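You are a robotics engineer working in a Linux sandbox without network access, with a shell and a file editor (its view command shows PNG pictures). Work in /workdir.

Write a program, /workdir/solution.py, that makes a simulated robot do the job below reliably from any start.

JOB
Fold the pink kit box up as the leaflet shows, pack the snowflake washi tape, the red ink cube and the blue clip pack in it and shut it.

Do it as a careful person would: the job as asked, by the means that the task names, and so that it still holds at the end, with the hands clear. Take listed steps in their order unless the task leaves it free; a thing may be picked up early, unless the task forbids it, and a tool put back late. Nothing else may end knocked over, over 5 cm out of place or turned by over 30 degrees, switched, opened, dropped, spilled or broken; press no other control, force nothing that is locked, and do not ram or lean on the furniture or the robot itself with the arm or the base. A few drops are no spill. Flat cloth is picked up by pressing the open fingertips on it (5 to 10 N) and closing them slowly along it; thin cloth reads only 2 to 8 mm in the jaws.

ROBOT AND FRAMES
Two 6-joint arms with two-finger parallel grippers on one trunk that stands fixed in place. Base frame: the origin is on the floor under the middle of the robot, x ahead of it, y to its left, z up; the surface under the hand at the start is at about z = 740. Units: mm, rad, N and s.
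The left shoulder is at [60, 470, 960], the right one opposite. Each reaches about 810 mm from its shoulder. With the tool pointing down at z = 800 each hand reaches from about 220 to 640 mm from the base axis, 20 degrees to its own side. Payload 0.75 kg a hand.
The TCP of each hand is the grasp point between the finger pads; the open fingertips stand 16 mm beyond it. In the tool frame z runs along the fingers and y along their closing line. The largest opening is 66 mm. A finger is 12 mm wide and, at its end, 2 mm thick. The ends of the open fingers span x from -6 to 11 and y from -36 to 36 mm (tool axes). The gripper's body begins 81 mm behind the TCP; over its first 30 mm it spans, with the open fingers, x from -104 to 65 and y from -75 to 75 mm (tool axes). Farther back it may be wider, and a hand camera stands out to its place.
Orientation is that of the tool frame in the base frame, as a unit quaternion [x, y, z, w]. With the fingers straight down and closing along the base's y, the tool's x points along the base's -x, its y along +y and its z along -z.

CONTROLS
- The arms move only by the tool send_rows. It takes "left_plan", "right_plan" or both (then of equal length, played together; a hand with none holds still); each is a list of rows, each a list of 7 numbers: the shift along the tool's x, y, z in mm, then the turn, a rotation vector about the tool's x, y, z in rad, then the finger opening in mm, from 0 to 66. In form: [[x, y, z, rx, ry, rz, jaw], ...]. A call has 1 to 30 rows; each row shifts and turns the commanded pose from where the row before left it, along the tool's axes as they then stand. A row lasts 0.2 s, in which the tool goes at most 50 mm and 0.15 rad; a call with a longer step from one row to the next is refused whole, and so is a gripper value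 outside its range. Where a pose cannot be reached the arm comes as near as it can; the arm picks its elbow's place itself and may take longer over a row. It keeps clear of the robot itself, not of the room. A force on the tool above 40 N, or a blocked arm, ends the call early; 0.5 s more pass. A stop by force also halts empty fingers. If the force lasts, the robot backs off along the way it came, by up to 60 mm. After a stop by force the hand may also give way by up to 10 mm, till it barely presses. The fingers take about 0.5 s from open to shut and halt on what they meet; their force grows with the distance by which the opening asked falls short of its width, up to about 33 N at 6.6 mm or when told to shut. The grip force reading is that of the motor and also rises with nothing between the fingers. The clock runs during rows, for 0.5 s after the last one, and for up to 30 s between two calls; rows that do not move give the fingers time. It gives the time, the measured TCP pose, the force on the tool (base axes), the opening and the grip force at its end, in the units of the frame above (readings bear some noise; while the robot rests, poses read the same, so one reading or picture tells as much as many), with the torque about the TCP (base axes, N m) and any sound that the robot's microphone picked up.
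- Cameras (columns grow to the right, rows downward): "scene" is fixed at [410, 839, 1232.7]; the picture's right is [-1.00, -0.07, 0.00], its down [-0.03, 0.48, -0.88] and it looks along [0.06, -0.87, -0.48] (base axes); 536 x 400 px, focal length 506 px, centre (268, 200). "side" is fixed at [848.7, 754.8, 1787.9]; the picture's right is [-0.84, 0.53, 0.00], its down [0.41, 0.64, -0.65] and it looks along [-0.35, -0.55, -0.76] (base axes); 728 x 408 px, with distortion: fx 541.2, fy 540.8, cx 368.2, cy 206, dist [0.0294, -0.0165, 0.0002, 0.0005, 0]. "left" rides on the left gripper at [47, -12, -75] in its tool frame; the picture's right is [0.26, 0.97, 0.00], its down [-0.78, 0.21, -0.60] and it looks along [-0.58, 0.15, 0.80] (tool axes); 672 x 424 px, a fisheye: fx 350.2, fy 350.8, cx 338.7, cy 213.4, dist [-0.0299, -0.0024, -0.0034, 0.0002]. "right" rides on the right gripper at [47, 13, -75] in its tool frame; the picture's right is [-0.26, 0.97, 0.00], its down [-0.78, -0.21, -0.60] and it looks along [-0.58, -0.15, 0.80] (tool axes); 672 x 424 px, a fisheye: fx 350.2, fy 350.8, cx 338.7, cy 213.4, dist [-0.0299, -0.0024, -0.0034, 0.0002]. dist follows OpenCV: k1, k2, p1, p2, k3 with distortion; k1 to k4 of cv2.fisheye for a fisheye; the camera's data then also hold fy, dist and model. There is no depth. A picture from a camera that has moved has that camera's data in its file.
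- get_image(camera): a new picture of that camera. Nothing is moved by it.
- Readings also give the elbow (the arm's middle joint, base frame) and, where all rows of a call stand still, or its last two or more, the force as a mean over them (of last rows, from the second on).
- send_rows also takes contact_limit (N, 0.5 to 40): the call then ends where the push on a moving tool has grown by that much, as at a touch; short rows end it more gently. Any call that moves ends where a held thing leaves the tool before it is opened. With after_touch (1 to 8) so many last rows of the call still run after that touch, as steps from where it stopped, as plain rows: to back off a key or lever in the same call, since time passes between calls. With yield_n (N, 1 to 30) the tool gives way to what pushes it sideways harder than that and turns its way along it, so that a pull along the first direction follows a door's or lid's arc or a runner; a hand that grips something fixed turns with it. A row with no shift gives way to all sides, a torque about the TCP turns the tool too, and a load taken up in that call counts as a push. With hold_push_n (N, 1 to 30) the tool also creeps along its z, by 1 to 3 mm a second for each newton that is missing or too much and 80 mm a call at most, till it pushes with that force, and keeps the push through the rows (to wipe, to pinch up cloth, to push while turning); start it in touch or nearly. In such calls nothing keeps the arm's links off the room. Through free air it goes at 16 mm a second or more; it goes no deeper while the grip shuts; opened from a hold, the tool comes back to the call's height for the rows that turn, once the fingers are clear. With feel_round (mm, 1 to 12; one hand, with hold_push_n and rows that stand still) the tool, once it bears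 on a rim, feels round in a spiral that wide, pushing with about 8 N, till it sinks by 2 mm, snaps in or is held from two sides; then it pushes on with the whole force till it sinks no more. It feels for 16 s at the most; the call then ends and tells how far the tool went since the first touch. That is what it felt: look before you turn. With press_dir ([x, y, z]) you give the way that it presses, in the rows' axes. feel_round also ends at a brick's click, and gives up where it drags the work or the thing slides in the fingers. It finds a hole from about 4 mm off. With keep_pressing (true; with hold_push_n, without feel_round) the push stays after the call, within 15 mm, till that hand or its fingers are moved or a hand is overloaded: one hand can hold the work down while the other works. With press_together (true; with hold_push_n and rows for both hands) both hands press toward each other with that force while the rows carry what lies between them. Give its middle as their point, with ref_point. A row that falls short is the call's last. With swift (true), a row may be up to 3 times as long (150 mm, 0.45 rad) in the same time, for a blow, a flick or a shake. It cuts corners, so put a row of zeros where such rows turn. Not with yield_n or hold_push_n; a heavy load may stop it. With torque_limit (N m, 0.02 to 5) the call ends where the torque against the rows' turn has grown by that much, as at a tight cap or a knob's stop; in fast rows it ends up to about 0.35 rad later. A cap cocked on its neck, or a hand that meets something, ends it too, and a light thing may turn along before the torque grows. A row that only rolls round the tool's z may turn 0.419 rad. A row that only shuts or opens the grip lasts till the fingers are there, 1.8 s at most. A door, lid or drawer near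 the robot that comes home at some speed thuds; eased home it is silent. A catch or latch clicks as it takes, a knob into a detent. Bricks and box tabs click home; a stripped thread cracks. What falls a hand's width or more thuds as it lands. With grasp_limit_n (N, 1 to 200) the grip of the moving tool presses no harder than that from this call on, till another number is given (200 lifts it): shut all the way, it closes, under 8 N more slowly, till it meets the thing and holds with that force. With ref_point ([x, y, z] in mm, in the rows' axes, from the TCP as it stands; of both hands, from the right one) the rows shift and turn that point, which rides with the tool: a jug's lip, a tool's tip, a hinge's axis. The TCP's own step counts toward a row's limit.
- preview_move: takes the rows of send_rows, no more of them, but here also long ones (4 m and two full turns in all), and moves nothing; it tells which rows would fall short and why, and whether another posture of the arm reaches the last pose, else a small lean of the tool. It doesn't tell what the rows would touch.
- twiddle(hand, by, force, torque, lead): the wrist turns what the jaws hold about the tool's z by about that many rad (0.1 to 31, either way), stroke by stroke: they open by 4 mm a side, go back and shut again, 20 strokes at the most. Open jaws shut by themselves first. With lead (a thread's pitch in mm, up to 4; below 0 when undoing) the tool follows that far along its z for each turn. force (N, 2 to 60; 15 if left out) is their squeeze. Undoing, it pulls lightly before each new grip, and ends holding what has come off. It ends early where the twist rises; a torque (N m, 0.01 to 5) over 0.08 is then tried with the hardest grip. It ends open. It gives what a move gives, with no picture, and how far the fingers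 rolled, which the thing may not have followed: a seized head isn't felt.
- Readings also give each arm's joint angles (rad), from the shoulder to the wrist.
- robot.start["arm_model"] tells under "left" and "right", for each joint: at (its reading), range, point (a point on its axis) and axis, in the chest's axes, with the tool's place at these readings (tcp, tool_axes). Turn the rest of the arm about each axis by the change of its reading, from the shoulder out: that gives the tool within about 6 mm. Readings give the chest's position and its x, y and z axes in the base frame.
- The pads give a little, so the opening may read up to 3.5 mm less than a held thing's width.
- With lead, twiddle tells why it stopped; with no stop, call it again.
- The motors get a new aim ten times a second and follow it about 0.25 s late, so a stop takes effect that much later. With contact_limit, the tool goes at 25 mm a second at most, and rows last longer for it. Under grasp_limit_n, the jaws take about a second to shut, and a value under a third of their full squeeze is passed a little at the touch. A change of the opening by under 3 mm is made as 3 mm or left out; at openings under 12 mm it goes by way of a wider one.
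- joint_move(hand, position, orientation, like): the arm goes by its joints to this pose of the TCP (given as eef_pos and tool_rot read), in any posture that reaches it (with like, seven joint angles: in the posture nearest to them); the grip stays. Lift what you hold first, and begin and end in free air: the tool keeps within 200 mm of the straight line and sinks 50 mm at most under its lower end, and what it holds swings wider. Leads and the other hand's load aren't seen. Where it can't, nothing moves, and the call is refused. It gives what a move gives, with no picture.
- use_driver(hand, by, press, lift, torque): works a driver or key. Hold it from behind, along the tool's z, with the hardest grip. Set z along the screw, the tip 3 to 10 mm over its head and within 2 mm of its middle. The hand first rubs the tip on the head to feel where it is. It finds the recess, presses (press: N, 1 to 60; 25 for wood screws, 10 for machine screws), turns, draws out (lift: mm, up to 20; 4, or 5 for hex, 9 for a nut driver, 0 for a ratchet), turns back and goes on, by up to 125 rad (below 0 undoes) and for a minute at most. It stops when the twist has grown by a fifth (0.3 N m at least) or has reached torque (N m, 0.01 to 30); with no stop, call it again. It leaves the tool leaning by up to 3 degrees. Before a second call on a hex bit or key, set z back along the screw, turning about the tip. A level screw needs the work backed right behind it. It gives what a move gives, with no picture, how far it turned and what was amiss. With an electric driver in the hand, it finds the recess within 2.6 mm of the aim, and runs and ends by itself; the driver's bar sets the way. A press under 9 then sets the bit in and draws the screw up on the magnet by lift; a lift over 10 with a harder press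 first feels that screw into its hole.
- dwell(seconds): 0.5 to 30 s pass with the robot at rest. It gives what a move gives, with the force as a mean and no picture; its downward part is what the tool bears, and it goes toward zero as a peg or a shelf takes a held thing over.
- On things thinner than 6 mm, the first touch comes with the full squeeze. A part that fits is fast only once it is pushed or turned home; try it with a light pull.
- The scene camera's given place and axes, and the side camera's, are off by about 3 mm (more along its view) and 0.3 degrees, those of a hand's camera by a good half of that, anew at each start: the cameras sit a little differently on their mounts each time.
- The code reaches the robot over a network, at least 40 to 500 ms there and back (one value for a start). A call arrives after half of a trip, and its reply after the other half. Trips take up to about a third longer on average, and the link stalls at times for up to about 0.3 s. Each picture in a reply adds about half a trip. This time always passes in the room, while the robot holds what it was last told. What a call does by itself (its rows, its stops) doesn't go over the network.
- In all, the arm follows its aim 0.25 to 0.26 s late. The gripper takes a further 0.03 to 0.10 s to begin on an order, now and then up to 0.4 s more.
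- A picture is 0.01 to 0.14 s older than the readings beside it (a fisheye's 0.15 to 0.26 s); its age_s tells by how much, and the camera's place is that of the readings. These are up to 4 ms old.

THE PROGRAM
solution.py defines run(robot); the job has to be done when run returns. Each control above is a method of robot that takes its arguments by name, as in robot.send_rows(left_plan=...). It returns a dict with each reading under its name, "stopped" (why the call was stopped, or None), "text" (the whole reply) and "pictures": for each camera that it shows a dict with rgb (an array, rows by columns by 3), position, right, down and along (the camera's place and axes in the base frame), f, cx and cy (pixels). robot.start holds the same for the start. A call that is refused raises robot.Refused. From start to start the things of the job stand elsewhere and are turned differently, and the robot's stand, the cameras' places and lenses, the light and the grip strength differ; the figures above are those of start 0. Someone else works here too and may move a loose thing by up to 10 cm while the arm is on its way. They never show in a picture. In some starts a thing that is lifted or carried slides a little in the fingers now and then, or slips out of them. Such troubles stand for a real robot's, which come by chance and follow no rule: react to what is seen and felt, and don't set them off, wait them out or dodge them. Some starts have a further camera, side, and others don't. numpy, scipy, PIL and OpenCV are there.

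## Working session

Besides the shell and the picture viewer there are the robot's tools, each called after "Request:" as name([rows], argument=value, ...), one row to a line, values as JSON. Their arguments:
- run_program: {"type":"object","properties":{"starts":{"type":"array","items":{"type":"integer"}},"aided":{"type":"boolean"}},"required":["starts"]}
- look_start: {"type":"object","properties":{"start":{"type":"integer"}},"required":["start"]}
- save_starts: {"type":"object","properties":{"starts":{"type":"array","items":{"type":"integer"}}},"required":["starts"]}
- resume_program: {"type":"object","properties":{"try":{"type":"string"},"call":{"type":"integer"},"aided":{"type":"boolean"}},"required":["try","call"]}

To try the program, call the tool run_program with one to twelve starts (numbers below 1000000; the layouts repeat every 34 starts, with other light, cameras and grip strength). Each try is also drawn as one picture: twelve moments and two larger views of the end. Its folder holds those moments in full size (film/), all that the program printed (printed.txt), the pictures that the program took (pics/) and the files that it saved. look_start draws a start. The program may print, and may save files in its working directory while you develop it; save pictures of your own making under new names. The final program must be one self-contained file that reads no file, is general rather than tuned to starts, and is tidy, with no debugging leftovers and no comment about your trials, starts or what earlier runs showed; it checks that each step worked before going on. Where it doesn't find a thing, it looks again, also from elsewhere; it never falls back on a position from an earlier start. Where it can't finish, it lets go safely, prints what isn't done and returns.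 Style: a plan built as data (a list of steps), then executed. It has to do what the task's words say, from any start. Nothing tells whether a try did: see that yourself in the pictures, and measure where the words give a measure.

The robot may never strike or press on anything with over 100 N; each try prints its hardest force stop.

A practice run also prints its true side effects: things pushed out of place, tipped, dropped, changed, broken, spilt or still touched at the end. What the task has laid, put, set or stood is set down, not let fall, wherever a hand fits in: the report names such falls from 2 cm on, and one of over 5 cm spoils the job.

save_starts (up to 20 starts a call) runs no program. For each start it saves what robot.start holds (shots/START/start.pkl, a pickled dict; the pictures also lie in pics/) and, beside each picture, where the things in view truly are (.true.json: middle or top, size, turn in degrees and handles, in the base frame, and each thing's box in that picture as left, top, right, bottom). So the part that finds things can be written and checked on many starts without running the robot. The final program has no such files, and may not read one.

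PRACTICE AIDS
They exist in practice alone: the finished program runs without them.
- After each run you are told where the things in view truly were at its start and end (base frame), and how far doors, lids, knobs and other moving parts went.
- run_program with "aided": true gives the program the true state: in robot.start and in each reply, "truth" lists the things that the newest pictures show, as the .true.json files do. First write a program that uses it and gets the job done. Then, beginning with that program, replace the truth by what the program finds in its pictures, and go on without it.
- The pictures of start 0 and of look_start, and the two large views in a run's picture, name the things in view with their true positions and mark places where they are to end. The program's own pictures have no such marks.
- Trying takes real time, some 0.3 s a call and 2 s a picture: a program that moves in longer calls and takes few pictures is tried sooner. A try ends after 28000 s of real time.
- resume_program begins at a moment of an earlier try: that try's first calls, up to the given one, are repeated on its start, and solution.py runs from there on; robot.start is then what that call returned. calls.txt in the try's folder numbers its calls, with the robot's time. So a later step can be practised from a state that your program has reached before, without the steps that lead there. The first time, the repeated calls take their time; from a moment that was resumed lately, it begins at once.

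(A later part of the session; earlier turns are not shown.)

```bash
cd /workdir; cat src/a_kin.py src/b_box.py
```

```text
"""Folds the pink kit box as its leaflet shows, packs the three goods and shuts the lid."""

from dataclasses import dataclass, field, replace

import cv2
import numpy as np
from scipy.spatial.transform import Rotation

UP = np.array([0.0, 0.0, 1.0])
TABLE = 740.0


def unit(v):
    v = np.asarray(v, float)
    return v / (np.linalg.norm(v, axis=-1, keepdims=True) + 1e-12)


def turn(v):
    return Rotation.from_rotvec(v).as_matrix()


def rotvec(R):
    return Rotation.from_matrix(R).as_rotvec()


def ry(a):
    c, s = np.cos(a), np.sin(a)
    return np.array([[c, 0, s], [0, 1, 0], [-s, 0, c]])


def rz(a):
    c, s = np.cos(a), np.sin(a)
    return np.array([[c, -s, 0], [s, c, 0], [0, 0, 1]])


def wrap(a):
    return (a + np.pi) % (2 * np.pi) - np.pi


def sin(degrees):
    return np.sin(np.radians(degrees))


def cos(degrees):
    return np.cos(np.radians(degrees))


# ---------------------------------------------------------------- The arms' geometry

HANDS = ("left", "right")
UPPER_ARM, UPPER_BEND, FOREARM, HAND = 305.8, 0.1962, 300.0, 199.8
SHOULDER = {"left": np.array([60.0, 470.0, 960.0]), "right": np.array([60.0, -470.0, 960.0])}
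MIRROR = {"left": -1.0, "right": 1.0}
JOINT_LOW = np.array([-2.9, -1.7, 0.36, -2.9, 0.2, -2.9])
JOINT_HIGH = np.array([2.9, 1.19, 3.0, 2.9, 2.14, 2.9])
TIPS = np.array([4.5, 0.0, 16.0])
WIDE = 66.0


def forward(hand, q):
    """The place of the point between the fingertips, and the tool's axes."""
    m = MIRROR[hand]
    base = rz(m * q[0])
    elbow = SHOULDER[hand] + base @ ry(q[1] + UPPER_BEND)[:, 2] * UPPER_ARM
    fore = base @ ry(q[1] + q[2])
    R = fore @ rz(m * q[3]) @ ry(q[4]) @ rz(m * q[5])
    return elbow + fore[:, 2] * FOREARM + R @ (TIPS + UP * HAND), R


def inverse(hand, p, R):
    """The joint angles for a pose of the fingertips; beyond reach the arm is left stretched."""
    m = MIRROR[hand]
    w = p - R @ (TIPS + UP * HAND) - SHOULDER[hand]
    azimuth = np.arctan2(w[1], w[0])
    c = min(1.0, (w @ w - UPPER_ARM ** 2 - FOREARM ** 2) / (2 * UPPER_ARM * FOREARM))
    bend = np.arccos(c)
    lift = np.arctan2(np.hypot(w[0], w[1]), w[2]) - np.arctan2(FOREARM * np.sin(bend), UPPER_ARM + FOREARM * c)
    M = (rz(azimuth) @ ry(lift + bend)).T @ R
    return np.array([m * azimuth, lift - UPPER_BEND, bend + UPPER_BEND, m * np.arctan2(M[1, 2], M[0, 2]),
                     np.arccos(np.clip(M[2, 2], -1, 1)), m * np.arctan2(M[2, 1], -M[2, 0])])


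def jacobian(hand, q, point):
    """For each joint's turn, the shift of a point that rides with the tool, and the tool's turn."""
    m = MIRROR[hand]
    base = rz(m * q[0])
    elbow = SHOULDER[hand] + base @ ry(q[1] + UPPER_BEND)[:, 2] * UPPER_ARM
    fore = base @ ry(q[1] + q[2])
    wrist = elbow + fore[:, 2] * FOREARM
    rolled = fore @ rz(m * q[3])
    axes = np.array([m * UP, base[:, 1], base[:, 1], m * fore[:, 2], rolled[:, 1], m * (rolled @ ry(q[4]))[:, 2]])
    pivots = np.array([SHOULDER[hand]] * 2 + [elbow] + [wrist] * 3)
    return np.vstack([np.cross(axes, point - pivots).T, axes.T])


def tool_axes(pointing, closing):
    z = unit(pointing)
    y = unit(closing - z * (z @ closing))
    return np.column_stack([np.cross(y, z), y, z])
# ---------------------------------------------------------------- The box

CARD = 3.0


def mirrored(points):
    return [(-x, y) for x, y in points]


def symmetric(half):
    return half + mirrored(half)[::-1]


def both_sides(name, parent, hinge, outward, outline):
    own = lambda side, text: text if text in ("base", "lid") else f"{side} {text}"
    return {own("right", name): (own("right", parent), hinge, outward, outline),
            own("left", name): (own("left", parent), mirrored([hinge])[0], mirrored([outward])[0],
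                                mirrored(outline)[::-1])}


# The flat blank, x to the box's right and y toward its lid: parent, a point of the crease, the way from the
# crease out over the panel, and the outline, counter-clockwise.
PANELS = {
    "base": (None, (0, 0), (0, 1), symmetric([(77, -67), (77, 67)])),
    **both_sides("side", "base", (76.5, 0), (1, 0), [(76.5, -64.4), (123.8, -64.4), (123.8, 64.4), (76.5, 64.4)]),
    **both_sides("front ear", "side", (100, -63.2), (0, -1),
                 [(79.7, -123.2), (111.6, -123.2), (122, -101), (122, -63.2), (79.7, -63.2)]),
    **both_sides("back ear", "side", (100, 63.2), (0, 1),
                 [(79.8, 63.2), (122, 63.2), (122, 97.5), (111.2, 118.1), (79.8, 118.1)]),
    "front wall": ("base", (0, -66.5), (0, -1), symmetric([(77, -114.8), (77, -66.5)])),
    "wall top": ("front wall", (0, -113.6), (0, -1), symmetric([(73.8, -121), (73.8, -113.6)])),
    "inner wall": ("wall top", (0, -120.3), (0, -1), symmetric([(71, -164.8), (73.8, -120.3)])),
    "back wall": ("base", (0, 66.5), (0, 1), symmetric([(77, 66.5), (77, 114.9)])),
    "lid": ("back wall", (0, 113.4), (0, 1), symmetric([(73.4, 113.4), (73.4, 237.7)])),
    **both_sides("lid wing", "lid", (72, 175), (1, 0),
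                 [(72, 119.7), (85, 123.4), (96, 134.5), (105, 148.5), (111.7, 162), (111.7, 215), (72, 231)]),
    "lid flap": ("lid", (0, 236.2), (0, 1), symmetric([(68, 236.2), (56, 276)])),
}
HINGES = [name for name in PANELS if name != "base"]


def lineage(name):
    return [] if name == "base" else lineage(PANELS[name][0]) + [name]


def outline_samples(spacing=4.0):
    """Points round each panel's outline: its number, place, outward normal and whether it is a cut edge."""
    rows = []
    for i, (name, (_, hinge, outward, outline)) in enumerate(PANELS.items()):
        creases = [(h, o) for n, (parent, h, o, _) in PANELS.items() if parent == name or (n == name and parent)]
        for a, b in zip(np.array(outline), np.roll(outline, -1, 0)):
            count = max(1, int(np.linalg.norm(b - a) / spacing))
            along = unit(b - a)
            for p in a + (b - a) * (np.arange(count)[:, None] + 0.5) / count:
                cut = all(abs((p - h) @ o) > 1.6 or abs(along @ o) > 0.1 for h, o in creases)
                tab = name == "inner wall" and p[1] < -164 and 22 < abs(p[0]) < 62
                if not tab:
                    rows.append([i, *p, along[1], -along[0], cut])
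    rows = np.array(rows, float)
    flat = np.zeros((len(rows), 1))
    return rows[:, 0].astype(int), np.c_[rows[:, 1:3], flat], np.c_[rows[:, 3:5], flat], rows[:, 5] > 0


EDGE_PANEL, EDGE_POINT, EDGE_NORMAL, EDGE_CUT = outline_samples()
MOVED_BY = np.array([[hinge in lineage(name) for hinge in HINGES] for name in PANELS])


def panel_frames(place, angles):
    """For each panel, the turn and shift that take the flat blank's middle plane to the base frame."""
    frames = {"base": (rz(place[2]), np.array([place[0], place[1], TABLE + CARD / 2]))}
    for name in HINGES:
        parent, hinge, outward, _ = PANELS[name]
        R, t = frames[parent]
        fold = turn(np.array([outward[1], -outward[0], 0.0]) * np.radians(angles[name]))
        h = np.array([*hinge, 0.0])
        frames[name] = (R @ fold, t + R @ (h - fold @ h))
    return frames


def card_hits(frames, eye, rays):
    """How far each ray goes till it meets each panel's face; infinite where it misses."""
    reach = np.full((len(PANELS), len(rays)), np.inf)
    for i, (name, (R, t)) in enumerate(frames.items()):
        o, d = (eye - t) @ R, rays @ R
        far = (np.sign(o[2]) * CARD / 2 - o[2]) / np.where(abs(d[:, 2]) < 1e-9, 1e-9, d[:, 2])
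        p = o[:2] + d[:, :2] * far[:, None]
        a = np.array(PANELS[name][3], float)
        e = np.roll(a, -1, 0) - a
        inside = (e[:, 0] * (p[:, 1:] - a[:, 1]) - e[:, 1] * (p[:, :1] - a[:, 0]) >= 0).all(1)
        reach[i] = np.where(inside & (far > 0), far, np.inf)
    return reach


def visible_edges(frames, eye):
    """The outline points that should show as an edge of pink: their numbers, places and outward normals."""
    R = np.array([f[0] for f in frames.values()])[EDGE_PANEL]
    t = np.array([f[1] for f in frames.values()])[EDGE_PANEL]
    p = np.einsum("nij,nj->ni", R, EDGE_POINT) + t
    out = np.einsum("nij,nj->ni", R, EDGE_NORMAL)
    view = unit(eye - p)
    facing = (R[:, :, 2] * view).sum(1)
    p += R[:, :, 2] * np.sign(facing)[:, None] * CARD / 2
    distance = np.linalg.norm(p - eye, axis=1)
    across = unit(out - view * (out * view).sum(1)[:, None])
    seen = card_hits(frames, eye, unit(p - out * 0.5 - eye)).min(0) > distance - 2.5
    beyond = card_hits(frames, eye, unit(p + across * 3.5 - eye)).min(0)
    dark_rim = EDGE_CUT & ((out * view).sum(1) > 0.5) & (beyond > distance + 4)
    keep = seen & (abs(facing) > 0.12) & (np.isinf(beyond) | dark_rim)
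    return np.flatnonzero(keep), p[keep], np.cross(R[:, :, 2], out)[keep], across[keep]
```

```bash
cd /workdir; cat src/c_see.py
```

```text
# ---------------------------------------------------------------- Pictures

class View:
    """One picture with its camera, whose place and axes can be corrected."""

    def __init__(self, camera, picture):
        self.camera, self.data = camera, picture
        self.rgb = np.asarray(picture["rgb"], np.uint8)
        axes = np.column_stack([picture[k] for k in ("right", "down", "along")])
        self.given = np.array(picture["position"], float), Rotation.from_matrix(axes).as_matrix()
        self.eye, self.axes = self.given
        self.focal = np.array([picture["f"], picture.get("fy", picture["f"])], float)
        self.centre = np.array([picture["cx"], picture["cy"]], float)
        self.smooth = cv2.GaussianBlur(self.rgb.astype(np.float32), (0, 0), 0.7)
        r, g, b = self.smooth.transpose(2, 0, 1)
        self.pink = r + 0.7 * b - 1.7 * g
        self.bright = np.maximum(r, g)
        hue = self.pink / (r + 25)
        neutral = np.median(np.r_[hue[(hue < 0.1) & (g > 110)], 0.0])
        self.hue = hue - np.clip(neutral + 0.1, 0.06, 0.17)
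        dark = (self.bright < 75) & (self.hue < 0.12) | (self.bright < 45)
        dark = cv2.morphologyEx(dark.astype(np.uint8), cv2.MORPH_OPEN, np.ones((7, 7), np.uint8))
        self.hidden = cv2.dilate(dark, np.ones((7, 7), np.uint8)).astype(np.float32)
        self.card = ((self.hue > 0) & (g > 0.4 * r) & (r > 0.9 * b)).astype(np.float32)

    def project(self, points):
        c = (np.asarray(points, float) - self.eye) @ self.axes
        k = self.data.get("dist")
        if self.data.get("model") == "fisheye":
            r = np.hypot(c[..., 0], c[..., 1]) + 1e-9
            a = np.arctan2(r, c[..., 2])
            bent = a * np.polyval([*k[::-1], 1], np.minimum(a * a, 1.7))
            return c[..., :2] * (bent / r)[..., None] * self.focal + self.centre
        xy = c[..., :2] / np.maximum(c[..., 2:], 1.0)
        if k is not None:
            x, y = np.clip(xy[..., 0], -1, 1), np.clip(xy[..., 1], -1, 1)
            r2 = x * x + y * y
            xy = xy * np.polyval([k[4], k[1], k[0], 1], r2)[..., None] + np.stack(
                [2 * k[2] * x * y + k[3] * (r2 + 2 * x * x), k[2] * (r2 + 2 * y * y) + 2 * k[3] * x * y], -1)
        return xy * self.focal + self.centre

    def sample(self, layer, pixels, outside=0.0):
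        pixels = np.clip(pixels, -1e4, 1e4).astype(np.float32)
        return cv2.remap(layer, pixels[..., 0], pixels[..., 1], cv2.INTER_LINEAR, borderValue=outside)

    def cross_lines(self, points, along, across, span):
        """Lines of pixels across edges, and how far each edge moves on its line as its point moves."""
        uv = self.project(points)
        tangent = unit(self.project(points + along) - uv)
        normal = np.c_[tangent[:, 1], -tangent[:, 0]]
        normal *= np.sign((normal * (self.project(points + across) - uv)).sum(1))[:, None]
        gradient = np.stack([((self.project(points + 0.1 * e) - uv) * normal).sum(1) * 10 for e in np.eye(3)], 1)
        return uv[:, None] + normal[:, None] * np.arange(-span - 2, span + 3)[:, None], gradient

    def card_edges(self, frames, span):
        """Finds the card's edges near where they are expected: the outline points' numbers and places, the
        misses in pixels, their gradients, and how many points were in plain view."""
        index, points, along, across = visible_edges(frames, self.eye)
        if not len(index):
            return index, points, np.zeros(0), points, 0
        lines, gradient = self.cross_lines(points, along, across, span)
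        pink, clear = self.sample(self.pink, lines), self.sample(self.hidden, lines, 1.0) == 0
        usable = clear[:, 2:-2] & (self.sample(self.hue, lines)[:, :-4] > 0)
        miss, strength = steepest_drop(pink, usable / (np.maximum(pink[:, 1:-3], 0) + 25))
        found = strength > 0.17
        return index[found], points[found], miss[found], gradient[found], int(clear[:, span + 2].sum())

    def silhouette(self, frames):
        mask = np.zeros(self.card.shape, np.uint8)
        for i, (R, t) in enumerate(frames.values()):
            outline = self.project(EDGE_POINT[EDGE_PANEL == i] @ R.T + t)
            cv2.fillPoly(mask, [np.clip(outline, -4000, 4000).round().astype(np.int32)], 1)
        return mask

    def agreement(self, frames):
        """Pink pixels that the box would cover, less the others that it would cover."""
        return float((self.silhouette(frames) * (1 - self.hidden) * (2 * self.card - 1)).sum())


def steepest_drop(profiles, weight):
    """Where each profile drops most, preferring its middle: pixels from the middle, and the weighted drop."""
    drop = profiles[:, :-2] - profiles[:, 2:]
    span = drop.shape[1] // 2 - 1
    steps = np.arange(-span, span + 1)
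    score = drop[:, 1:-1] * weight * np.exp(-0.5 * (steps / span) ** 2)
    rows, best = np.arange(len(score)), score.argmax(1)
    a, b, c = (drop[rows, best + i] for i in range(3))
    return steps[best] + np.clip(0.5 * (a - c) / np.minimum(a - 2 * b + c, -1e-6), -1, 1), score[rows, best]


def table_grid(step):
    x, y = np.meshgrid(np.arange(60, 860, step), np.arange(-560, 760, step), indexing="ij")
    return np.stack([x, y, np.full(x.shape, TABLE + CARD)], -1)


def search_box(views, angles, near):
    """The place on the whole table where the box, folded to these angles, best covers the pink in the views."""
    step, half = 4, 75
    grid = table_grid(step)
    maps = []
    for view in views:
        pixels = view.project(grid)
        seen = (1 - view.sample(view.hidden, pixels, 1.0)) * (2 * view.sample(view.card, pixels) - 1)
        maps.append(np.pad(seen, half))
    best = (-np.inf, None)
    for yaw in np.radians(np.arange(-180, 180, 5)):
        frames, score = panel_frames((*near, yaw), angles), 0
        for view, seen in zip(views, maps):
            shadow = np.zeros((2 * half + 1,) * 2, np.float32)
            for name, (R, t) in frames.items():
                rays = np.insert(np.array(PANELS[name][3], float), 2, 0, 1) @ R.T + t - view.eye
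                cast = view.eye + rays * ((TABLE + CARD - view.eye[2]) / np.minimum(rays[:, 2:], -20))
                cv2.fillPoly(shadow, [((cast[:, :2] - near) / step + half).round()[:, ::-1].astype(np.int32)], 1)
            score = score + cv2.matchTemplate(seen, shadow, cv2.TM_CCORR)
        i, j = np.unravel_index(score.argmax(), score.shape)
        best = max(best, (score[i, j] * step ** 2, (*grid[i, j, :2], yaw)))
    return best


# ---------------------------------------------------------------- What is known of the box and the arms

OFFSETS = {"left": slice(0, 6), "right": slice(12, 18)}
MOUNT = {"left": slice(6, 12), "right": slice(18, 24)}
PLACE, FOLDS, JITTER = slice(24, 27), slice(27, 41), slice(41, 47)
ARM_DOUBT = np.r_[np.radians([2.5, 1, 1, 4, 1.5, 4]), [2.0] * 3, np.radians([0.2] * 3)]
FINGER_EDGES = [((0.5, 16.0), (8.0, 16.0), (0, 1)), ((-1.1, 14.5), (-4.5, -4.0), (-1, 0))]


class Belief:
    """A Kalman filter over the joints' offsets, the hand cameras' mounts, the box's place and its folds."""

    def __init__(self, mounts):
        self.mounts = mounts
        self.x = np.zeros(FOLDS.stop)
        self.P = np.diag(np.r_[ARM_DOUBT, ARM_DOUBT, 10, 10, 0.1, [0.3] * len(HINGES)] ** 2)

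    @property
    def place(self):
        return self.x[PLACE].copy()

    @property
    def angles(self):
        return dict(zip(HINGES, self.x[FOLDS]))

    def frames(self, x=None):
        x = self.x if x is None else x
        return panel_frames(x[PLACE], dict(zip(HINGES, x[FOLDS])))

    def reset(self, i, value, doubt):
        self.x[i] = value
        self.P[i, :] = self.P[:, i] = 0
        self.P[i, i] = doubt ** 2

    def expect_place(self, place, doubt):
        for i, (value, sd) in enumerate(zip(place, (doubt, doubt, doubt / 120))):
            self.reset(PLACE.start + i, value, sd)

    def expect_fold(self, name, angle, doubt):
        self.reset(FOLDS.start + HINGES.index(name), angle, doubt)

    def aim(self, view, x=None):
        """Corrects the view's camera, and gives its shift and turn for each element of the state."""
        x = np.r_[self.x, np.zeros(6)] if x is None else x
        twist = np.zeros((6, len(x)))
        twist[:, JITTER] = np.eye(6)
        eye, axes = view.given
        if view.camera in HANDS:
            hand = view.camera
            shift, held = self.mounts[hand]
            R = axes @ held.T
            q = inverse(hand, eye - R @ shift, R) + x[OFFSETS[hand]]
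            p, R = forward(hand, q)
            eye, axes = p + R @ (shift + x[MOUNT[hand]][:3]), R @ turn(x[MOUNT[hand]][3:]) @ held
            twist[:, OFFSETS[hand]] = jacobian(hand, q, eye)
            twist[:, MOUNT[hand]] = np.kron(np.eye(2), R)
        view.eye, view.axes = eye + x[JITTER][:3], turn(x[JITTER][3:]) @ axes
        return twist

    def measure_mount(self, view, opening):
        """Corrects a hand camera's mount by where its picture shows the fingers."""
        hand = view.camera
        ends = [(np.array([a[0], s * opening / 2, a[1]]), np.array([b[0], s * opening / 2, b[1]]), [n[0], 0, n[1]])
                for a, b, n in FINGER_EDGES for s in (-1, 1)]
        points = np.concatenate([np.linspace(a, b, 8) for a, b, _ in ends]) - TIPS
        along = np.repeat([unit(b - a) for a, b, _ in ends], 8, 0)
        across = np.repeat([n for _, _, n in ends], 8, 0)
        shift, view.axes = self.mounts[hand]
        prior, error = np.eye(3) / 4, np.zeros(3)
        for span in (22, 14, 8, 4, 4):
            view.eye = shift + error
            lines, gradient = view.cross_lines(points, along, across, span)
            bright = view.sample(view.bright, lines)
            miss, strength = steepest_drop(-bright, bright[:, :-4] < 100)
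            weight = (strength > 12) / (1 + (4 * miss / span) ** 2) / 8
            information = gradient.T @ (gradient * weight[:, None]) + prior
            error += np.linalg.solve(information, -gradient.T @ (weight * miss) - prior @ error)
        seen = ((strength > 12) & (abs(miss) < 1.5)).reshape(4, 8).mean(1).min() > 0.6
        if seen:
            for i in range(3):
                self.reset(MOUNT[hand].start + i, error[i], 0.5)
        return seen

    def fit(self, view, start, spans):
        """Fits the state to the card's edges in a view: the state, its information, and how many of the
        points in plain view lie on an edge, of how many."""
        jitter = (0.8, 0.15) if view.camera in HANDS else (4.0, 0.35)
        prior = np.zeros((JITTER.stop,) * 2)
        prior[:FOLDS.stop, :FOLDS.stop] = np.linalg.inv(self.P)
        prior[JITTER, JITTER] = np.diag(np.repeat([jitter[0], np.radians(jitter[1])], 3) ** -2.0)
        mean, x = np.r_[self.x, np.zeros(6)], np.r_[start, np.zeros(6)]
        for span in spans:
            twist, frames = self.aim(view, x), self.frames(x)
            index, points, miss, gradient, clear = view.card_edges(frames, span)
            J = -np.c_[gradient, np.cross(points - view.eye, gradient)] @ twist
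            J[:, PLACE] = np.c_[gradient[:, :2], np.cross(points - frames["base"][1], gradient)[:, 2]]
            for k, name in enumerate(HINGES):
                (R, t), (_, hinge, outward, _) = frames[name], PANELS[name]
                motion = np.cross(R @ [outward[1], -outward[0], 0], points - R @ [*hinge, 0] - t)
                J[:, FOLDS.start + k] = np.radians((motion * gradient).sum(1)) * MOVED_BY[EDGE_PANEL[index], k]
            scale, change = max(0.8, span / 4), np.zeros(len(x))
            for _ in range(4):
                weight = 0.15 / (scale ** 2 + (miss - J @ change) ** 2)
                information = prior + J.T @ (J * weight[:, None])
                change = np.linalg.solve(information, J.T @ (weight * miss) + prior @ (mean - x))
            x = x + change
        return x, information, int((abs(miss) < 1.5).sum()), clear

    def update(self, view, guesses=({},)):
        """Takes in a view, starting from the best of some guesses at folds; tells whether the box fitted."""
        if view.camera in HANDS:
            drift = np.arange(len(self.x))[OFFSETS[view.camera]]
            self.P[drift, drift] += np.radians([0.06, 0.04, 0.04, 0.1, 0.1, 0.1]) ** 2
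        before, fits = (self.x.copy(), self.P.copy()), []
        for guess in guesses:
            self.x, self.P = before[0].copy(), before[1].copy()
            for name, angle in guess.items():
                self.expect_fold(name, angle, 12.0)
            x, information, good, clear = self.fit(view, self.x, (48, 40, 32, 24, 18, 12, 8, 5, 4, 3))
            self.aim(view, x)
            fits.append((view.agreement(self.frames(x)) + 60 * (2 * good - clear), x, information, good, clear))
        _, x, information, good, clear = max(fits, key=lambda fit: fit[0])
        self.quality = good, clear
        if good < max(25, 0.6 * clear):
            self.x, self.P = before
            self.aim(view)
            return False
        self.x, self.P = x[:FOLDS.stop], np.linalg.inv(information)[:FOLDS.stop, :FOLDS.stop]
        self.aim(view, x)
        return True
```

```bash
cd /workdir; cat src/d_move.py src/e_skills.py harness.py x1.py build.sh
```

```text
# ---------------------------------------------------------------- Moving the arms

ROW_TIME = 0.2
STIFFNESS = np.array([70.0, 330, 240, 16, 60, 12])
LAG = np.array([[0, 25, 25, 150, 150, 0], [5, 13, 9, 3, 3, 5], [0] * 6]).T / 1000
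LAG_DOUBT = np.array([[0, 20, 25, 100, 100, 0], [2, 4, 4, 2, 2, 3], [1] * 6]).T / 1000


class Trouble(Exception):
    """A step did not go as planned."""


@dataclass
class Way:
    """A pose of the point between the fingertips, the opening asked, and a push that the hand makes at a point."""
    p: np.ndarray
    R: np.ndarray
    jaw: float = WIDE
    push: np.ndarray = field(default_factory=lambda: np.zeros(3))
    lever: np.ndarray = field(default_factory=lambda: np.zeros(3))

    def moved(self, shift, **changes):
        return replace(self, **{"p": self.p + shift, "push": np.zeros(3), **changes})

    def toward(self, other, share):
        mix = lambda a, b: a + (b - a) * share
        return Way(mix(self.p, other.p), self.R @ turn(rotvec(self.R.T @ other.R) * share), mix(self.jaw, other.jaw),
                   mix(self.push, other.push), mix(self.lever, other.lever))


def strain(hand, ways):
    """How far a run of poses goes beyond the joints' comfortable ranges (below 0 if it stays within them)."""
    q = np.array([inverse(hand, way.p, way.R) for way in ways])
    jumps = abs(np.diff(q, axis=0)).max(initial=0) - 2.5
    return max((JOINT_LOW - q).max(), (q - JOINT_HIGH).max(), jumps)


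class Arm:
    """Turns poses into rows, allowing for the joints' offsets, sag, friction and give."""

    def __init__(self, hand, belief, reply):
        self.hand, self.belief = hand, belief
        self.lag = LAG.copy()
        self.lag_doubt = np.array([np.diag(d ** 2) for d in LAG_DOUBT])
        self.sense = np.zeros(6)
        self.read(reply)
        self.start_from_reading()

    def read(self, reply):
        self.q = np.delete(reply[f"{self.hand}_joint angles"], 2)
        self.force = np.array(reply[f"{self.hand}_wrist_force"])
        self.opening = reply[f"{self.hand}_opening"]
        self.tcp = np.array(reply[f"{self.hand}_eef_pos"]), Rotation.from_quat(reply[f"{self.hand}_tool_rot"]).as_matrix()

    def start_from_reading(self):
        self.command, self.q_aim, self.q_command = self.tcp, self.q.copy(), self.q.copy()
        self.aim = Way(*self.pose, float(np.clip(self.opening, 0, WIDE)))

    @property
    def offsets(self):
        return self.belief.x[OFFSETS[self.hand]]

    @property
    def pose(self):
        return forward(self.hand, self.q + self.offsets)

    def lag_terms(self):
        p, R = forward(self.hand, self.q_aim)
        return np.c_[jacobian(self.hand, self.q_aim, p - 166 * R[:, 2])[2] / 1000, self.sense, np.ones(6)]

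    def give(self, way, q):
        return jacobian(self.hand, q, way.p + way.lever)[:3].T @ way.push / 1000 / STIFFNESS

    def rows_to(self, way):
        q = inverse(self.hand, way.p, way.R)
        give = self.give(way, q)
        change = q - self.offsets - self.q_aim + 0.3 * (give - self.give(self.aim, q))
        self.sense = np.clip(self.sense + change / 0.002, -1, 1)
        self.aim, self.q_aim = way, q - self.offsets
        self.q_command = self.q_aim + (self.lag * self.lag_terms()).sum(1) + give
        p, R = forward(self.hand, self.q_command)
        (p0, R0), self.command = self.command, (p - R @ TIPS, R)
        shift, spin = self.command[0] - p0, rotvec(R0.T @ R)
        n = int(max(np.linalg.norm(shift) / 48, np.linalg.norm(spin) / 0.147)) + 1
        jaw = float(np.clip(way.jaw, 0, WIDE))
        return [[*((R0 @ turn(spin * i / n)).T @ shift / n).tolist(), *(spin / n).tolist(), jaw] for i in range(n)]

    def line(self, ways, speed):
        """Ways one row apart along straight lines through the given ones."""
        steps, last = [], self.aim
        for way in ways:
            n = 1 + int(max(np.linalg.norm(way.p - last.p) / (speed * ROW_TIME),
                            np.linalg.norm(rotvec(last.R.T @ way.R)) / min(0.13, speed * ROW_TIME / 110),
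                            np.linalg.norm(way.push - last.push) / 4.5, abs(way.jaw - last.jaw) / 23))
            steps += [last.toward(way, (i + 1) / n) for i in range(n)]
            last = way
        return steps

    def swing(self, way):
        """Ways one row apart along a straight line of the joints, easing off at its end."""
        a, b = inverse(self.hand, self.aim.p, self.aim.R), inverse(self.hand, way.p, way.R)
        poses = [forward(self.hand, q) for q in np.linspace(a, b, 13)]
        n = 1 + int(12 * max(max(np.linalg.norm(p1 - p0) / 40, np.linalg.norm(rotvec(R0.T @ R1)) / 0.135)
                             for (p0, R0), (p1, R1) in zip(poses, poses[1:])))
        shares = np.r_[np.arange(1, n), n - 0.4, n - 0.1, n] / n
        return [Way(*forward(self.hand, a + (b - a) * share), way.jaw) for share in shares]

    def learn(self):
        """Learns from how far the joints have come to rest off their command in free air."""
        for j, terms in enumerate(self.lag_terms()):
            if abs(self.sense[j]) > 0.9:
                P = self.lag_doubt[j] + np.diag([0, 0, 0.0015 ** 2])
                gain = P @ terms / (terms @ P @ terms + 0.0008 ** 2)
                self.lag[j] += gain * np.clip(self.q_command[j] - self.q[j] - terms @ self.lag[j], -0.02, 0.02)
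                self.lag_doubt[j] = P - np.outer(gain, terms @ P)


class Body:
    """The robot: both arms, and what their cameras have shown."""

    def __init__(self, robot):
        self.robot, start = robot, robot.start
        mounts = {}
        for hand in HANDS:
            eye, axes = View(hand, start["pictures"][hand]).given
            R = Rotation.from_quat(start[f"{hand}_tool_rot"]).as_matrix()
            mounts[hand] = R.T @ (eye - start[f"{hand}_eef_pos"]) - TIPS, R.T @ axes
        self.belief = Belief(mounts)
        self.arms = {hand: Arm(hand, self.belief, start) for hand in HANDS}
        self.fixed_cameras = [camera for camera in start["pictures"] if camera not in HANDS]
        self.mount_known = {hand: self.belief.measure_mount(View(hand, start["pictures"][hand]), arm.opening)
                            for hand, arm in self.arms.items()}
        self.heard = ""

    def take(self, reply):
        self.heard += reply["text"]
        for arm in self.arms.values():
            arm.read(reply)

    def play(self, steps, free=False, **options):
        """Sends one or both hands through ways that are one row apart."""
        plans = {hand: [row for way in ways for row in self.arms[hand].rows_to(way)] for hand, ways in steps.items()}
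        length = max(map(len, plans.values()))
        for rows in plans.values():
            rows += [[0.0] * 6 + rows[-1][6:]] * (length - len(rows))
        for i in range(0, length, 30):
            reply = self.robot.send_rows(**{f"{hand}_plan": rows[i:i + 30] for hand, rows in plans.items()}, **options)
            self.take(reply)
            if reply["stopped"]:
                for hand in plans:
                    self.arms[hand].start_from_reading()
                raise Trouble(f"the move was stopped: {reply['stopped']}")
        for hand in plans if free else ():
            self.arms[hand].learn()

    def move(self, hand, *ways, speed=120, **options):
        self.play({hand: self.arms[hand].line(ways, speed)}, **options)

    def travel(self, **goals):
        self.play({hand: self.arms[hand].swing(way) for hand, way in goals.items()}, free=True)

    def settle(self, hand, tolerance=1.2):
        """Brings a hand in free air closer to where it was sent."""
        arm = self.arms[hand]
        for _ in range(4):
            if np.linalg.norm(arm.pose[0] - arm.aim.p) < tolerance:
                return
            miss = arm.q_aim - arm.q
            arm.sense = np.where(abs(miss) > [0.001, 0.001, 0.0015, 0.004, 0.003, 0.01], np.sign(miss), arm.sense)
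            self.play({hand: [arm.aim]}, free=True)

    def jump(self, hand, way):
        """Goes by the robot's own joint move, which also makes the commanded pose known."""
        arm = self.arms[hand]
        q = inverse(hand, way.p, way.R) - arm.offsets
        p, R = forward(hand, q)
        self.take(self.robot.joint_move(hand=hand, position=(p - R @ TIPS).tolist(), like=np.insert(q, 2, 0).tolist(),
                                        orientation=Rotation.from_matrix(R).as_quat().tolist()))
        arm.command, arm.q_aim, arm.q_command = (p - R @ TIPS, R), q, q
        arm.aim, arm.sense = replace(way, jaw=arm.aim.jaw), np.zeros(6)

    def wait(self, seconds):
        self.take(self.robot.dwell(seconds=seconds))

    def picture(self, camera):
        view = View(camera, self.robot.get_image(camera=camera)["pictures"][camera])
        if camera in HANDS and not self.mount_known[camera] and self.arms[camera].opening > 55:
            self.mount_known[camera] = self.belief.measure_mount(view, self.arms[camera].opening)
        self.belief.aim(view)
        return view

    def look(self, camera, guesses=({},)):
        return self.belief.update(self.picture(camera), guesses)
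# ---------------------------------------------------------------- Skills

DOWN = tool_axes(-UP, np.array([0.0, 1.0, 0.0]))
PARKED = {"left": Way(np.array([300.0, 400.0, 990.0]), DOWN), "right": Way(np.array([300.0, -400.0, 990.0]), DOWN)}


class Crease:
    """Places and hand poses about a crease. Angles count from the flat panel, as the fold's do."""

    def __init__(self, frames, name, along=0.0, flip=1):
        parent, hinge, outward, _ = PANELS[name]
        R, t = frames[parent]
        self.out, self.up, self.flip = R @ [*outward, 0], R[:, 2], flip
        self.origin = t + R @ [*hinge, 0] + np.cross(self.out, self.up) * along

    def ray(self, angle):
        return self.out * cos(angle) + self.up * sin(angle)

    def point(self, radius, angle, outside=0.0):
        return self.origin + radius * self.ray(angle) + outside * self.ray(angle - 90)

    def hand(self, point, finger, angle, gap, squeeze=0.0, push=np.zeros(3)):
        """The fingers parallel to a panel at this angle, with the outer (1) or inner (-1) one's tip at a point."""
        lever = finger * gap / 2 * self.ray(angle - 90)
        R = tool_axes(-self.ray(angle), self.flip * self.ray(angle - 90))
        return Way(point - lever, R, max(0.0, gap - squeeze), push, lever)


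def lift_ways(crease, length):
    """One fingertip holds the parent down; the other pushes on the flap's edge and takes it up as the hand rolls."""
    inside = min(13.0, WIDE - length - 6)
    anchor, press = crease.point(inside, 180, CARD / 2), -13 * UP
    span = length + inside
    above = crease.hand(anchor + 6 * UP, -1, 87, span + 6)
    down = [crease.hand(anchor, -1, 87, span + 6), crease.hand(anchor, -1, 87, span + 6, push=press)]
    squeeze = [crease.hand(anchor, -1, 87, span, 7, press)] * 4
    roll = []
    for lean in np.r_[1:10:1.5, 10:44:3]:
        angle = lean + np.degrees(np.arcsin(inside * sin(lean) / length))
        gap = np.linalg.norm(crease.point(length, angle) - anchor)
        roll.append(crease.hand(anchor, -1, 87 + lean, gap, 7, press))
    back = [crease.hand(anchor, -1, 130, WIDE, push=press)] * 2 + [crease.hand(anchor, -1, 90, WIDE, push=press / 3)]
    return above, down, squeeze, roll, back


def pinch_ways(crease, length, angle):
    """The jaws close on a flap that stands at a small angle, while the hand rises and sets it upright."""
    depth = length * sin(angle) - 2
    ways = []
    for a in np.linspace(angle, 90, 10):
        gap = min(WIDE, depth / np.tan(np.radians(a)) + CARD / sin(a))
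        ways.append(crease.hand(crease.point(length, a, CARD / 2) - (depth + 2) * UP, 1, 90, gap, 10, -3 * UP))
    return ways, length - depth - 2


def bend_ways(crease, radius, first, last):
    return [crease.hand(crease.point(radius, a), 0, a, 0, push=-4 * UP) for a in np.linspace(first, last, 9)]

# ================= dev harness
import pickle,os
np.set_printoptions(precision=1,suppress=True,linewidth=200)
def _short(n): return 'flap' if n=='lid flap' else 'lid' if n=='lid' else ''.join(w[0] for w in n.split())
class Spy:
    def __init__(s,robot,n=0): s.r=robot;s.start=robot.start;s.Refused=robot.Refused;s.n=n;s.T={};s.t=0;s.note(robot.start)
    def note(s,r):
        s.t=r.get('t',s.t);s.last=r
        for t in r.get('truth',[]): s.T[t['name'].replace('pink kit box ','')]=t
    def __getattr__(s,name):
        f=getattr(s.r,name)
        def g(**k):
            s.n+=1;r=f(**k);s.note(r)
            extra=[l for l in r['text'].split('\n') if not l.startswith(('left_','right_','t:','chest','truth'))and l.strip()]
            if name!='get_image' and (r['stopped'] or any(w in ' '.join(extra) for w in('short','sound','click','commanded','heard'))): print('   !',s.n,' | '.join(extra)[:330])
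            return r
        return g
def show(body,tag,hand=None):
    s=body.robot;b=s.T.get('pink kit box');B=body.belief;o=f"[{s.n} {s.t:.0f}s] {tag}"
    if b: o+=f" box {b['centre'][0]:.0f},{b['centre'][1]:.0f},{b['centre'][2]-741:.0f} y{b['yaw']:.0f} t{b['tilt']} "+' '.join(f"{_short(n)}={t['now']:.0f}" for n,t in s.T.items() if 'now' in t and abs(t['now'])>1.5)
    if hand:
        a=body.arms[hand];R=rz(B.place[2]);o+=f" | at {R.T@(a.pose[0]-[*B.place[:2],740])} miss {R.T@(a.pose[0]-a.aim.p)} F {R.T@a.force} o{a.opening}"
    print(o)
def overlay(v,frames,span=4):
    im=v.rgb.copy();i,p,_,_=visible_edges(frames,v.eye)
    for u in v.project(p):
        if abs(u).max()<2000: cv2.circle(im,tuple((u*8).astype(int)),7,(0,0,255),-1,cv2.LINE_AA,3)
    i,p,m,g,n=v.card_edges(frames,span)
    for u,mm in zip(v.project(p),m): cv2.circle(im,tuple((u*8).astype(int)),8,(0,200,0) if abs(mm)<1.5 else (255,120,0),-1,cv2.LINE_AA,3)
    return im
_update=Belief.update;SPY=[None]
def _upd(B,view,guesses=({},)):
    pre=(B.x.copy(),B.P.copy());ok=_update(B,view,guesses);s=SPY[0];n=s.n
    pickle.dump(dict(camera=view.camera,pic=view.data,x=pre[0],P=pre[1],mounts=B.mounts,guesses=guesses,T=dict(s.T)),open(f'look_{n:03d}.pkl','wb'))
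    cv2.imwrite(f'ov_{n:03d}_{view.camera}.jpg',overlay(view,B.frames())[...,::-1])
    bad=' '.join(f"{_short(k)}={a:.0f}"+(f"/{s.T[k]['now']:.0f}" if k in s.T else '') for k,a in B.angles.items() if (abs(a-s.T[k]['now'])>3.5 if k in s.T else abs(a)>3))
    print(f"   look {n} {view.camera} {'ok' if ok else 'FAIL'} {B.quality} {B.place*[1,1,57.3]} {bad}");return ok
Belief.update=_upd
def save(body,tag,extra=None):
    A={h:{k:(vars(v) if k=='aim' else v) for k,v in vars(a).items() if k!='belief'} for h,a in body.arms.items()}
    rest={k:v for k,v in vars(body).items() if k not in('robot','belief','arms')}
    pickle.dump(dict(B=vars(body.belief),A=A,rest=rest,n=body.robot.n,T=body.robot.T,extra=extra),open(f'ck_{tag}.pkl','wb'));print(f'== {tag} call {body.robot.n} t {body.robot.t:.0f}')
def begin(robot,cls,ck=None):
    if not ck:
        SPY[0]=Spy(robot);return cls(SPY[0])
    d=pickle.load(open(ck,'rb'));b=cls.__new__(cls);vars(b).update(d['rest']);SPY[0]=b.robot=Spy(robot,d['n']);b.robot.T={**d['T'],**b.robot.T}
    b.belief=Belief.__new__(Belief);vars(b.belief).update(d['B']);b.arms={}
    for h,v in d['A'].items():
        a=b.arms[h]=Arm.__new__(Arm);vars(a).update(v);a.aim=Way(**v['aim']);a.belief=b.belief
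    return b
def run(robot):
    b=begin(robot,Body);B=b.belief;L=b.arms['left']
    B.expect_place(search_box([View(c,robot.start['pictures'][c]) for c in b.fixed_cameras],B.angles,np.array([400,180.]))[1],8)
    for h in('right','left'): b.jump(h,PARKED[h])
    P=lambda *v:np.array([*B.place[:2],740])+rz(B.place[2])@np.array(v,float)
    V=lambda *v:rz(B.place[2])@np.array(v,float)
    for s,lean in((1,0),(-1,.3),(1,-.3)):
        R=tool_axes(V(lean,0,-1),V(s,0,0));w=Way(P(0,20,130)+R[:,0]*70,R);print(strain('left',[w]))
        if strain('left',[w])<0: b.travel(left=w);b.look('left')
    print(np.degrees(L.offsets),L.lag.T*1000)
    save(b,'cal')
    for name in('left side','right side'):
        def all_ways(flip):
            c=Crease(B.frames(),name,0,flip);a,*r=lift_ways(c,47.3);return [a]+sum(r,[])+bend_ways(c,30,90,140)
        flip=min((1,-1),key=lambda f:strain('left',all_ways(f)));print(flip,strain('left',all_ways(flip)))
        b.travel(left=all_ways(flip)[0].moved(90*UP));b.look('left')
        c=Crease(B.frames(),name,0,flip);above,down,squeeze,roll,back=lift_ways(c,47.3)
        b.move('left',above.moved(12*UP),above,speed=100,free=True);show(b,'above','left');b.settle('left');show(b,'settled','left')
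        b.move('left',*down,speed=15);show(b,'down','left')
        b.move('left',*squeeze,grasp_limit_n=11);show(b,'squeeze','left')
        b.move('left',*roll[:7]);show(b,'roll','left');b.move('left',*roll[7:]);show(b,'roll','left')
        b.move('left',*back,speed=80);show(b,'back','left')
        ways,r=pinch_ways(c,47.3,23)
        b.move('left',*ways,grasp_limit_n=30);show(b,'pinch','left')
        b.move('left',*bend_ways(c,r,90,140));show(b,'bent','left');b.look('side');b.wait(8);show(b,'held','left')
        b.move('left',*bend_ways(c,r,140,85));w=L.aim
        b.move('left',w.moved(0,jaw=40),w.moved(40*UP,jaw=40),w.moved(100*UP,jaw=66));show(b,'off','left')
        B.expect_place(B.place,10);B.expect_fold(name,80,12);b.look('left',({name:80},{name:0},{name:30}))
        save(b,name[0])
#!/bin/bash
cd /workdir; python - "$@" <<'P'
import sys,glob
parts=[open(f).read().rstrip()+'\n' for f in sorted(glob.glob('src/*.py'))]
s='\n\n'.join(parts)+''.join('\n'+open(f).read() for f in sys.argv[1:])
open('solution.py','w').write(s);compile(s,'solution.py','exec');print(len(s.split('\n')),'lines')
P
```

```bash
cd /workdir; ls runs; cat runs/017_start19/printed.txt; ls runs/017_start19 runs/017_start19/pics runs/017_start19/film; cat off.py sheet.py
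```

```text
003_start0
004_start0
005_start0
006_start0
007_start0
008_start0
009_start0
010_start1
011_start1
012_start1
013_start1
014_start1
015_start1
015_start27
015_start6
016_start6
017_start19
-0.8356103664026797
   look 4 left ok (168, 169) [409.7 217.6   7.1] 
-0.23940790134049506
   look 6 left ok (235, 244) [408.3 218.    7.3] 
-0.7993922989772675
   look 8 left ok (182, 189) [407.9 218.5   7.2] 
[ 0.7 -0.3  0.4 -0.9  0.1 -1.8] [[   0.    41.5   26.3  129.1 -207.2    0. ]
 [   5.5   12.3    8.3    1.3    5.2    5. ]
 [  -0.7   -1.7    0.1   -0.8    0.7   -0.9]]
== cal call 8 t 20
1 -0.23870445136592322
   look 10 left ok (163, 163) [408.4 218.2   7. ] 
[11 28s] above box 411,219,0 y7 t0  | at [-97.5  -0.3   9.9] miss [-0.7 -0.3  2.6] F [0.  0.3 0.6] o65.9
[15 31s] settled box 411,219,0 y7 t0  | at [-97.5   1.1   6. ] miss [-0.8  1.1 -1.3] F [ 1.1 -2.7 -1. ] o65.9
[16 33s] down box 411,219,0 y7 t0  | at [-98.1   1.7   2.1] miss [-1.4  1.7  0.8] F [ 3.3 -0.3 14.3] o65.3
[17 34s] squeeze box 409,218,0 y7 t0  | at [-96.4   1.6   1.9] miss [-2.6  1.6  0.5] F [-3.8  1.8 17. ] o56.6
[18 36s] roll box 409,218,0 y7 t0 ls=12 | at [-95.8   1.5   7.6] miss [-2.5  1.5  1. ] F [-3.5  4.4 18.7] o56.0
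[19 39s] roll box 409,218,0 y7 t0 ls=10 | at [-87.    0.8  19.8] miss [-2.2  0.8 -0.8] F [-4.9  1.4 17.8] o46.4
[20 41s] back box 413,217,0 y7 t0 ls=10 | at [-98.6   0.4   3.4] miss [-1.8  0.4  0.4] F [ 0.8 -0.9  2.3] o65.3
[21 44s] pinch box 432,217,0 y6 t0 ls=50 | at [-82.1  -0.8  30.3] miss [-5.6 -0.8  0. ] F [-4.3  2.3  7.5] o8.0
[22 46s] bent box 414,217,0 y4 t0 lbe=-2 ls=138 lfe=-2 | at [-44.    0.1  28.9] miss [10.4  0.1  8.9] F [ 2.   1.5 18.9] o1.9
   look 23 side ok (204, 291) [401.2 208.1   4.7] ls=-0/139
[24 55s] held box 414,218,0 y5 t0 lbe=-9 ls=141 lfe=-9 | at [-43.9   0.8  27.3] miss [ 2.5 -6.6  7.3] F [ 2.6 -0.9 15. ] o2.2
[26 60s] off box 413,219,1 y5 t0 ls=83 | at [-75.    7.6 128.8] miss [-4.   1.3 -1.4] F [-0.5 -0.1 -1.4] o65.9
   look 27 left ok (138, 139) [403.1 209.5   2.9] 
== l call 27 t 60
1 -0.2510055379247979
   look 29 left ok (100, 100) [403.3 209.    2.7] 
[30 68s] above box 413,219,1 y5 t0 ls=83 | at [98.5 -0.6  8.5] miss [ 1.7 -0.6  1.2] F [-0.1 -0.4  1.1] o65.9
[34 71s] settled box 413,219,1 y5 t0 ls=83 | at [98.6 -0.6  7.9] miss [ 1.8 -0.6  0.7] F [ 0.3 -0.4 -1.5] o65.9
[35 73s] down box 413,219,0 y5 t0 ls=83 | at [99.8 -0.9  3.2] miss [ 3.  -0.9  1.9] F [-0.3 -1.7 12.6] o65.9
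[36 74s] squeeze box 413,219,0 y5 t0 ls=83 | at [96.  -1.1  3. ] miss [ 2.3 -1.1  1.6] F [ 2.6 -0.8  6.7] o54.4
[37 76s] roll box 413,219,0 y6 t0 ls=83 rs=11 | at [94.6 -0.3  7.2] miss [ 1.3 -0.3  0.6] F [ 4.5 -1.7  6.6] o54.1
[38 79s] roll box 410,219,0 y6 t0 ls=83 | at [83.1  1.8 19.3] miss [-1.7  1.8 -1.3] F [ 3.6 -0.2  8.8] o47.4
[39 81s] back box 408,219,0 y6 t0 ls=83 | at [95.5 -0.5  3.9] miss [-1.3 -0.5  0.9] F [-4.4  2.6  5.2] o65.9
[40 84s] pinch box 417,217,1 y6 t0 ls=83 | at [75.  -0.4 26.5] miss [-1.5 -0.4 -3.8] F [ 4.  -2.8 -1.9] o0.0
[41 86s] bent box 412,216,1 y5 t0 ls=72 | at [49.2  1.  13.1] miss [-5.2  1.  -6.9] F [ 0.1 -0.9  1.5] o0.0
   look 42 side ok (201, 224) [406.6 213.4   3.9] ls=82/72
[43 95s] held box 411,216,1 y5 t0 ls=72 | at [49.3  1.  12.9] miss [-1.5  6.3 -7.1] F [ 0.5 -0.4  2.1] o0.0
[45 99s] off box 407,216,1 y4 t0 ls=71 | at [ 73.   -2.3 129.2] miss [-2.4  3.4 -1. ] F [ 0.2 -0.  -1.8] o65.6
   look 46 left ok (82, 106) [401.3 210.2   3. ] ls=82/71
== r call 46 t 99
runs/017_start19:
calls.txt
ck_cal.pkl
ck_l.pkl
ck_r.pkl
film
film.png
look_004.pkl
look_006.pkl
look_008.pkl
look_010.pkl
look_023.pkl
look_027.pkl
look_029.pkl
look_042.pkl
look_046.pkl
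ov_004_left.jpg
ov_006_left.jpg
ov_008_left.jpg
ov_010_left.jpg
ov_023_side.jpg
ov_027_left.jpg
ov_029_left.jpg
ov_042_side.jpg
ov_046_left.jpg
pics
printed.txt
solution.py

runs/017_start19/film:
00_0s.png
01_7s.png
02_20s.png
03_26s.png
04_31s.png
05_36s.png
06_55s.png
07_66s.png
08_71s.png
09_76s.png
10_95s.png
11_100s.png

runs/017_start19/pics:
000_left.json
000_left.png
000_right.json
000_right.png
000_scene.json
000_scene.png
000_side.json
000_side.png
005_left.json
005_left.png
008_left.json
008_left.png
011_left.json
011_left.png
014_left.json
014_left.png
030_side.json
030_side.png
035_left.json
035_left.png
038_left.json
038_left.png
054_side.json
054_side.png
059_left.json
059_left.png
"offline helpers"
import glob,pickle,json,sys,time
for f in sorted(glob.glob('/workdir/src/*.py')): exec(compile(open(f).read(),f,'exec'))
from PIL import Image
np.set_printoptions(precision=2,suppress=True,linewidth=200)
FLAT={n:0. for n in HINGES}
def draw(v,frames,span=4):
    im=v.rgb.copy();i,p,_,_=visible_edges(frames,v.eye)
    for u in v.project(p):
        if abs(u).max()<2000: cv2.circle(im,tuple((u*8).astype(int)),7,(0,0,255),-1,cv2.LINE_AA,3)
    i,p,m,g,n=v.card_edges(frames,span)
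    for u,mm in zip(v.project(p),m): cv2.circle(im,tuple((u*8).astype(int)),8,(0,200,0) if abs(mm)<1.5 else (255,120,0),-1,cv2.LINE_AA,3)
    return im
def sheet(ims,n=2,f='v/a.png',scale=1):
    h=max(i.shape[0] for i in ims);w=max(i.shape[1] for i in ims)
    ims=[np.pad(i,((0,h-i.shape[0]),(0,w-i.shape[1]),(0,0))) for i in ims];ims+=[ims[0]*0]*(-len(ims)%n)
    im=np.vstack([np.hstack(ims[i:i+n]) for i in range(0,len(ims),n)])
    Image.fromarray(cv2.resize(im,None,fx=scale,fy=scale,interpolation=cv2.INTER_AREA)).save(f)
def shot(s): return pickle.load(open(f'/workdir/shots/{s}/start.pkl','rb'))
def mounts_of(st):
    M={}
    for h in HANDS:
        v=View(h,st['pictures'][h]);R=Rotation.from_quat(st[h+'_tool_rot']).as_matrix();p=np.array(st[h+'_eef_pos'])+R@TIPS
        M[h]=(R.T@(v.eye-p),R.T@v.axes)
    return M
import sys,glob,numpy as np
from PIL import Image,ImageDraw
d=sorted(glob.glob('runs/*'))[-1] if len(sys.argv)<2 or sys.argv[1]=='-' else glob.glob(f'runs/{sys.argv[1]}*')[0]
fs=[f for f in sorted(glob.glob(d+'/pics/*.png')) if '/000' not in f]
if len(sys.argv)>2: fs=[f for f in fs if any(k in f.split('/')[-1] for k in sys.argv[2].split(','))]
w,h=(560,353);n=3
W=Image.new('RGB',(w*n,h*((len(fs)+n-1)//n)))
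for j,f in enumerate(fs):
    im=Image.open(f).convert('RGB');im.thumbnail((w,h));ImageDraw.Draw(im).text((3,3),f.split('/')[-1],fill=(255,255,0));W.paste(im,((j%n)*w,(j//n)*h))
W.save('v/a.png');print(d,len(fs))
```

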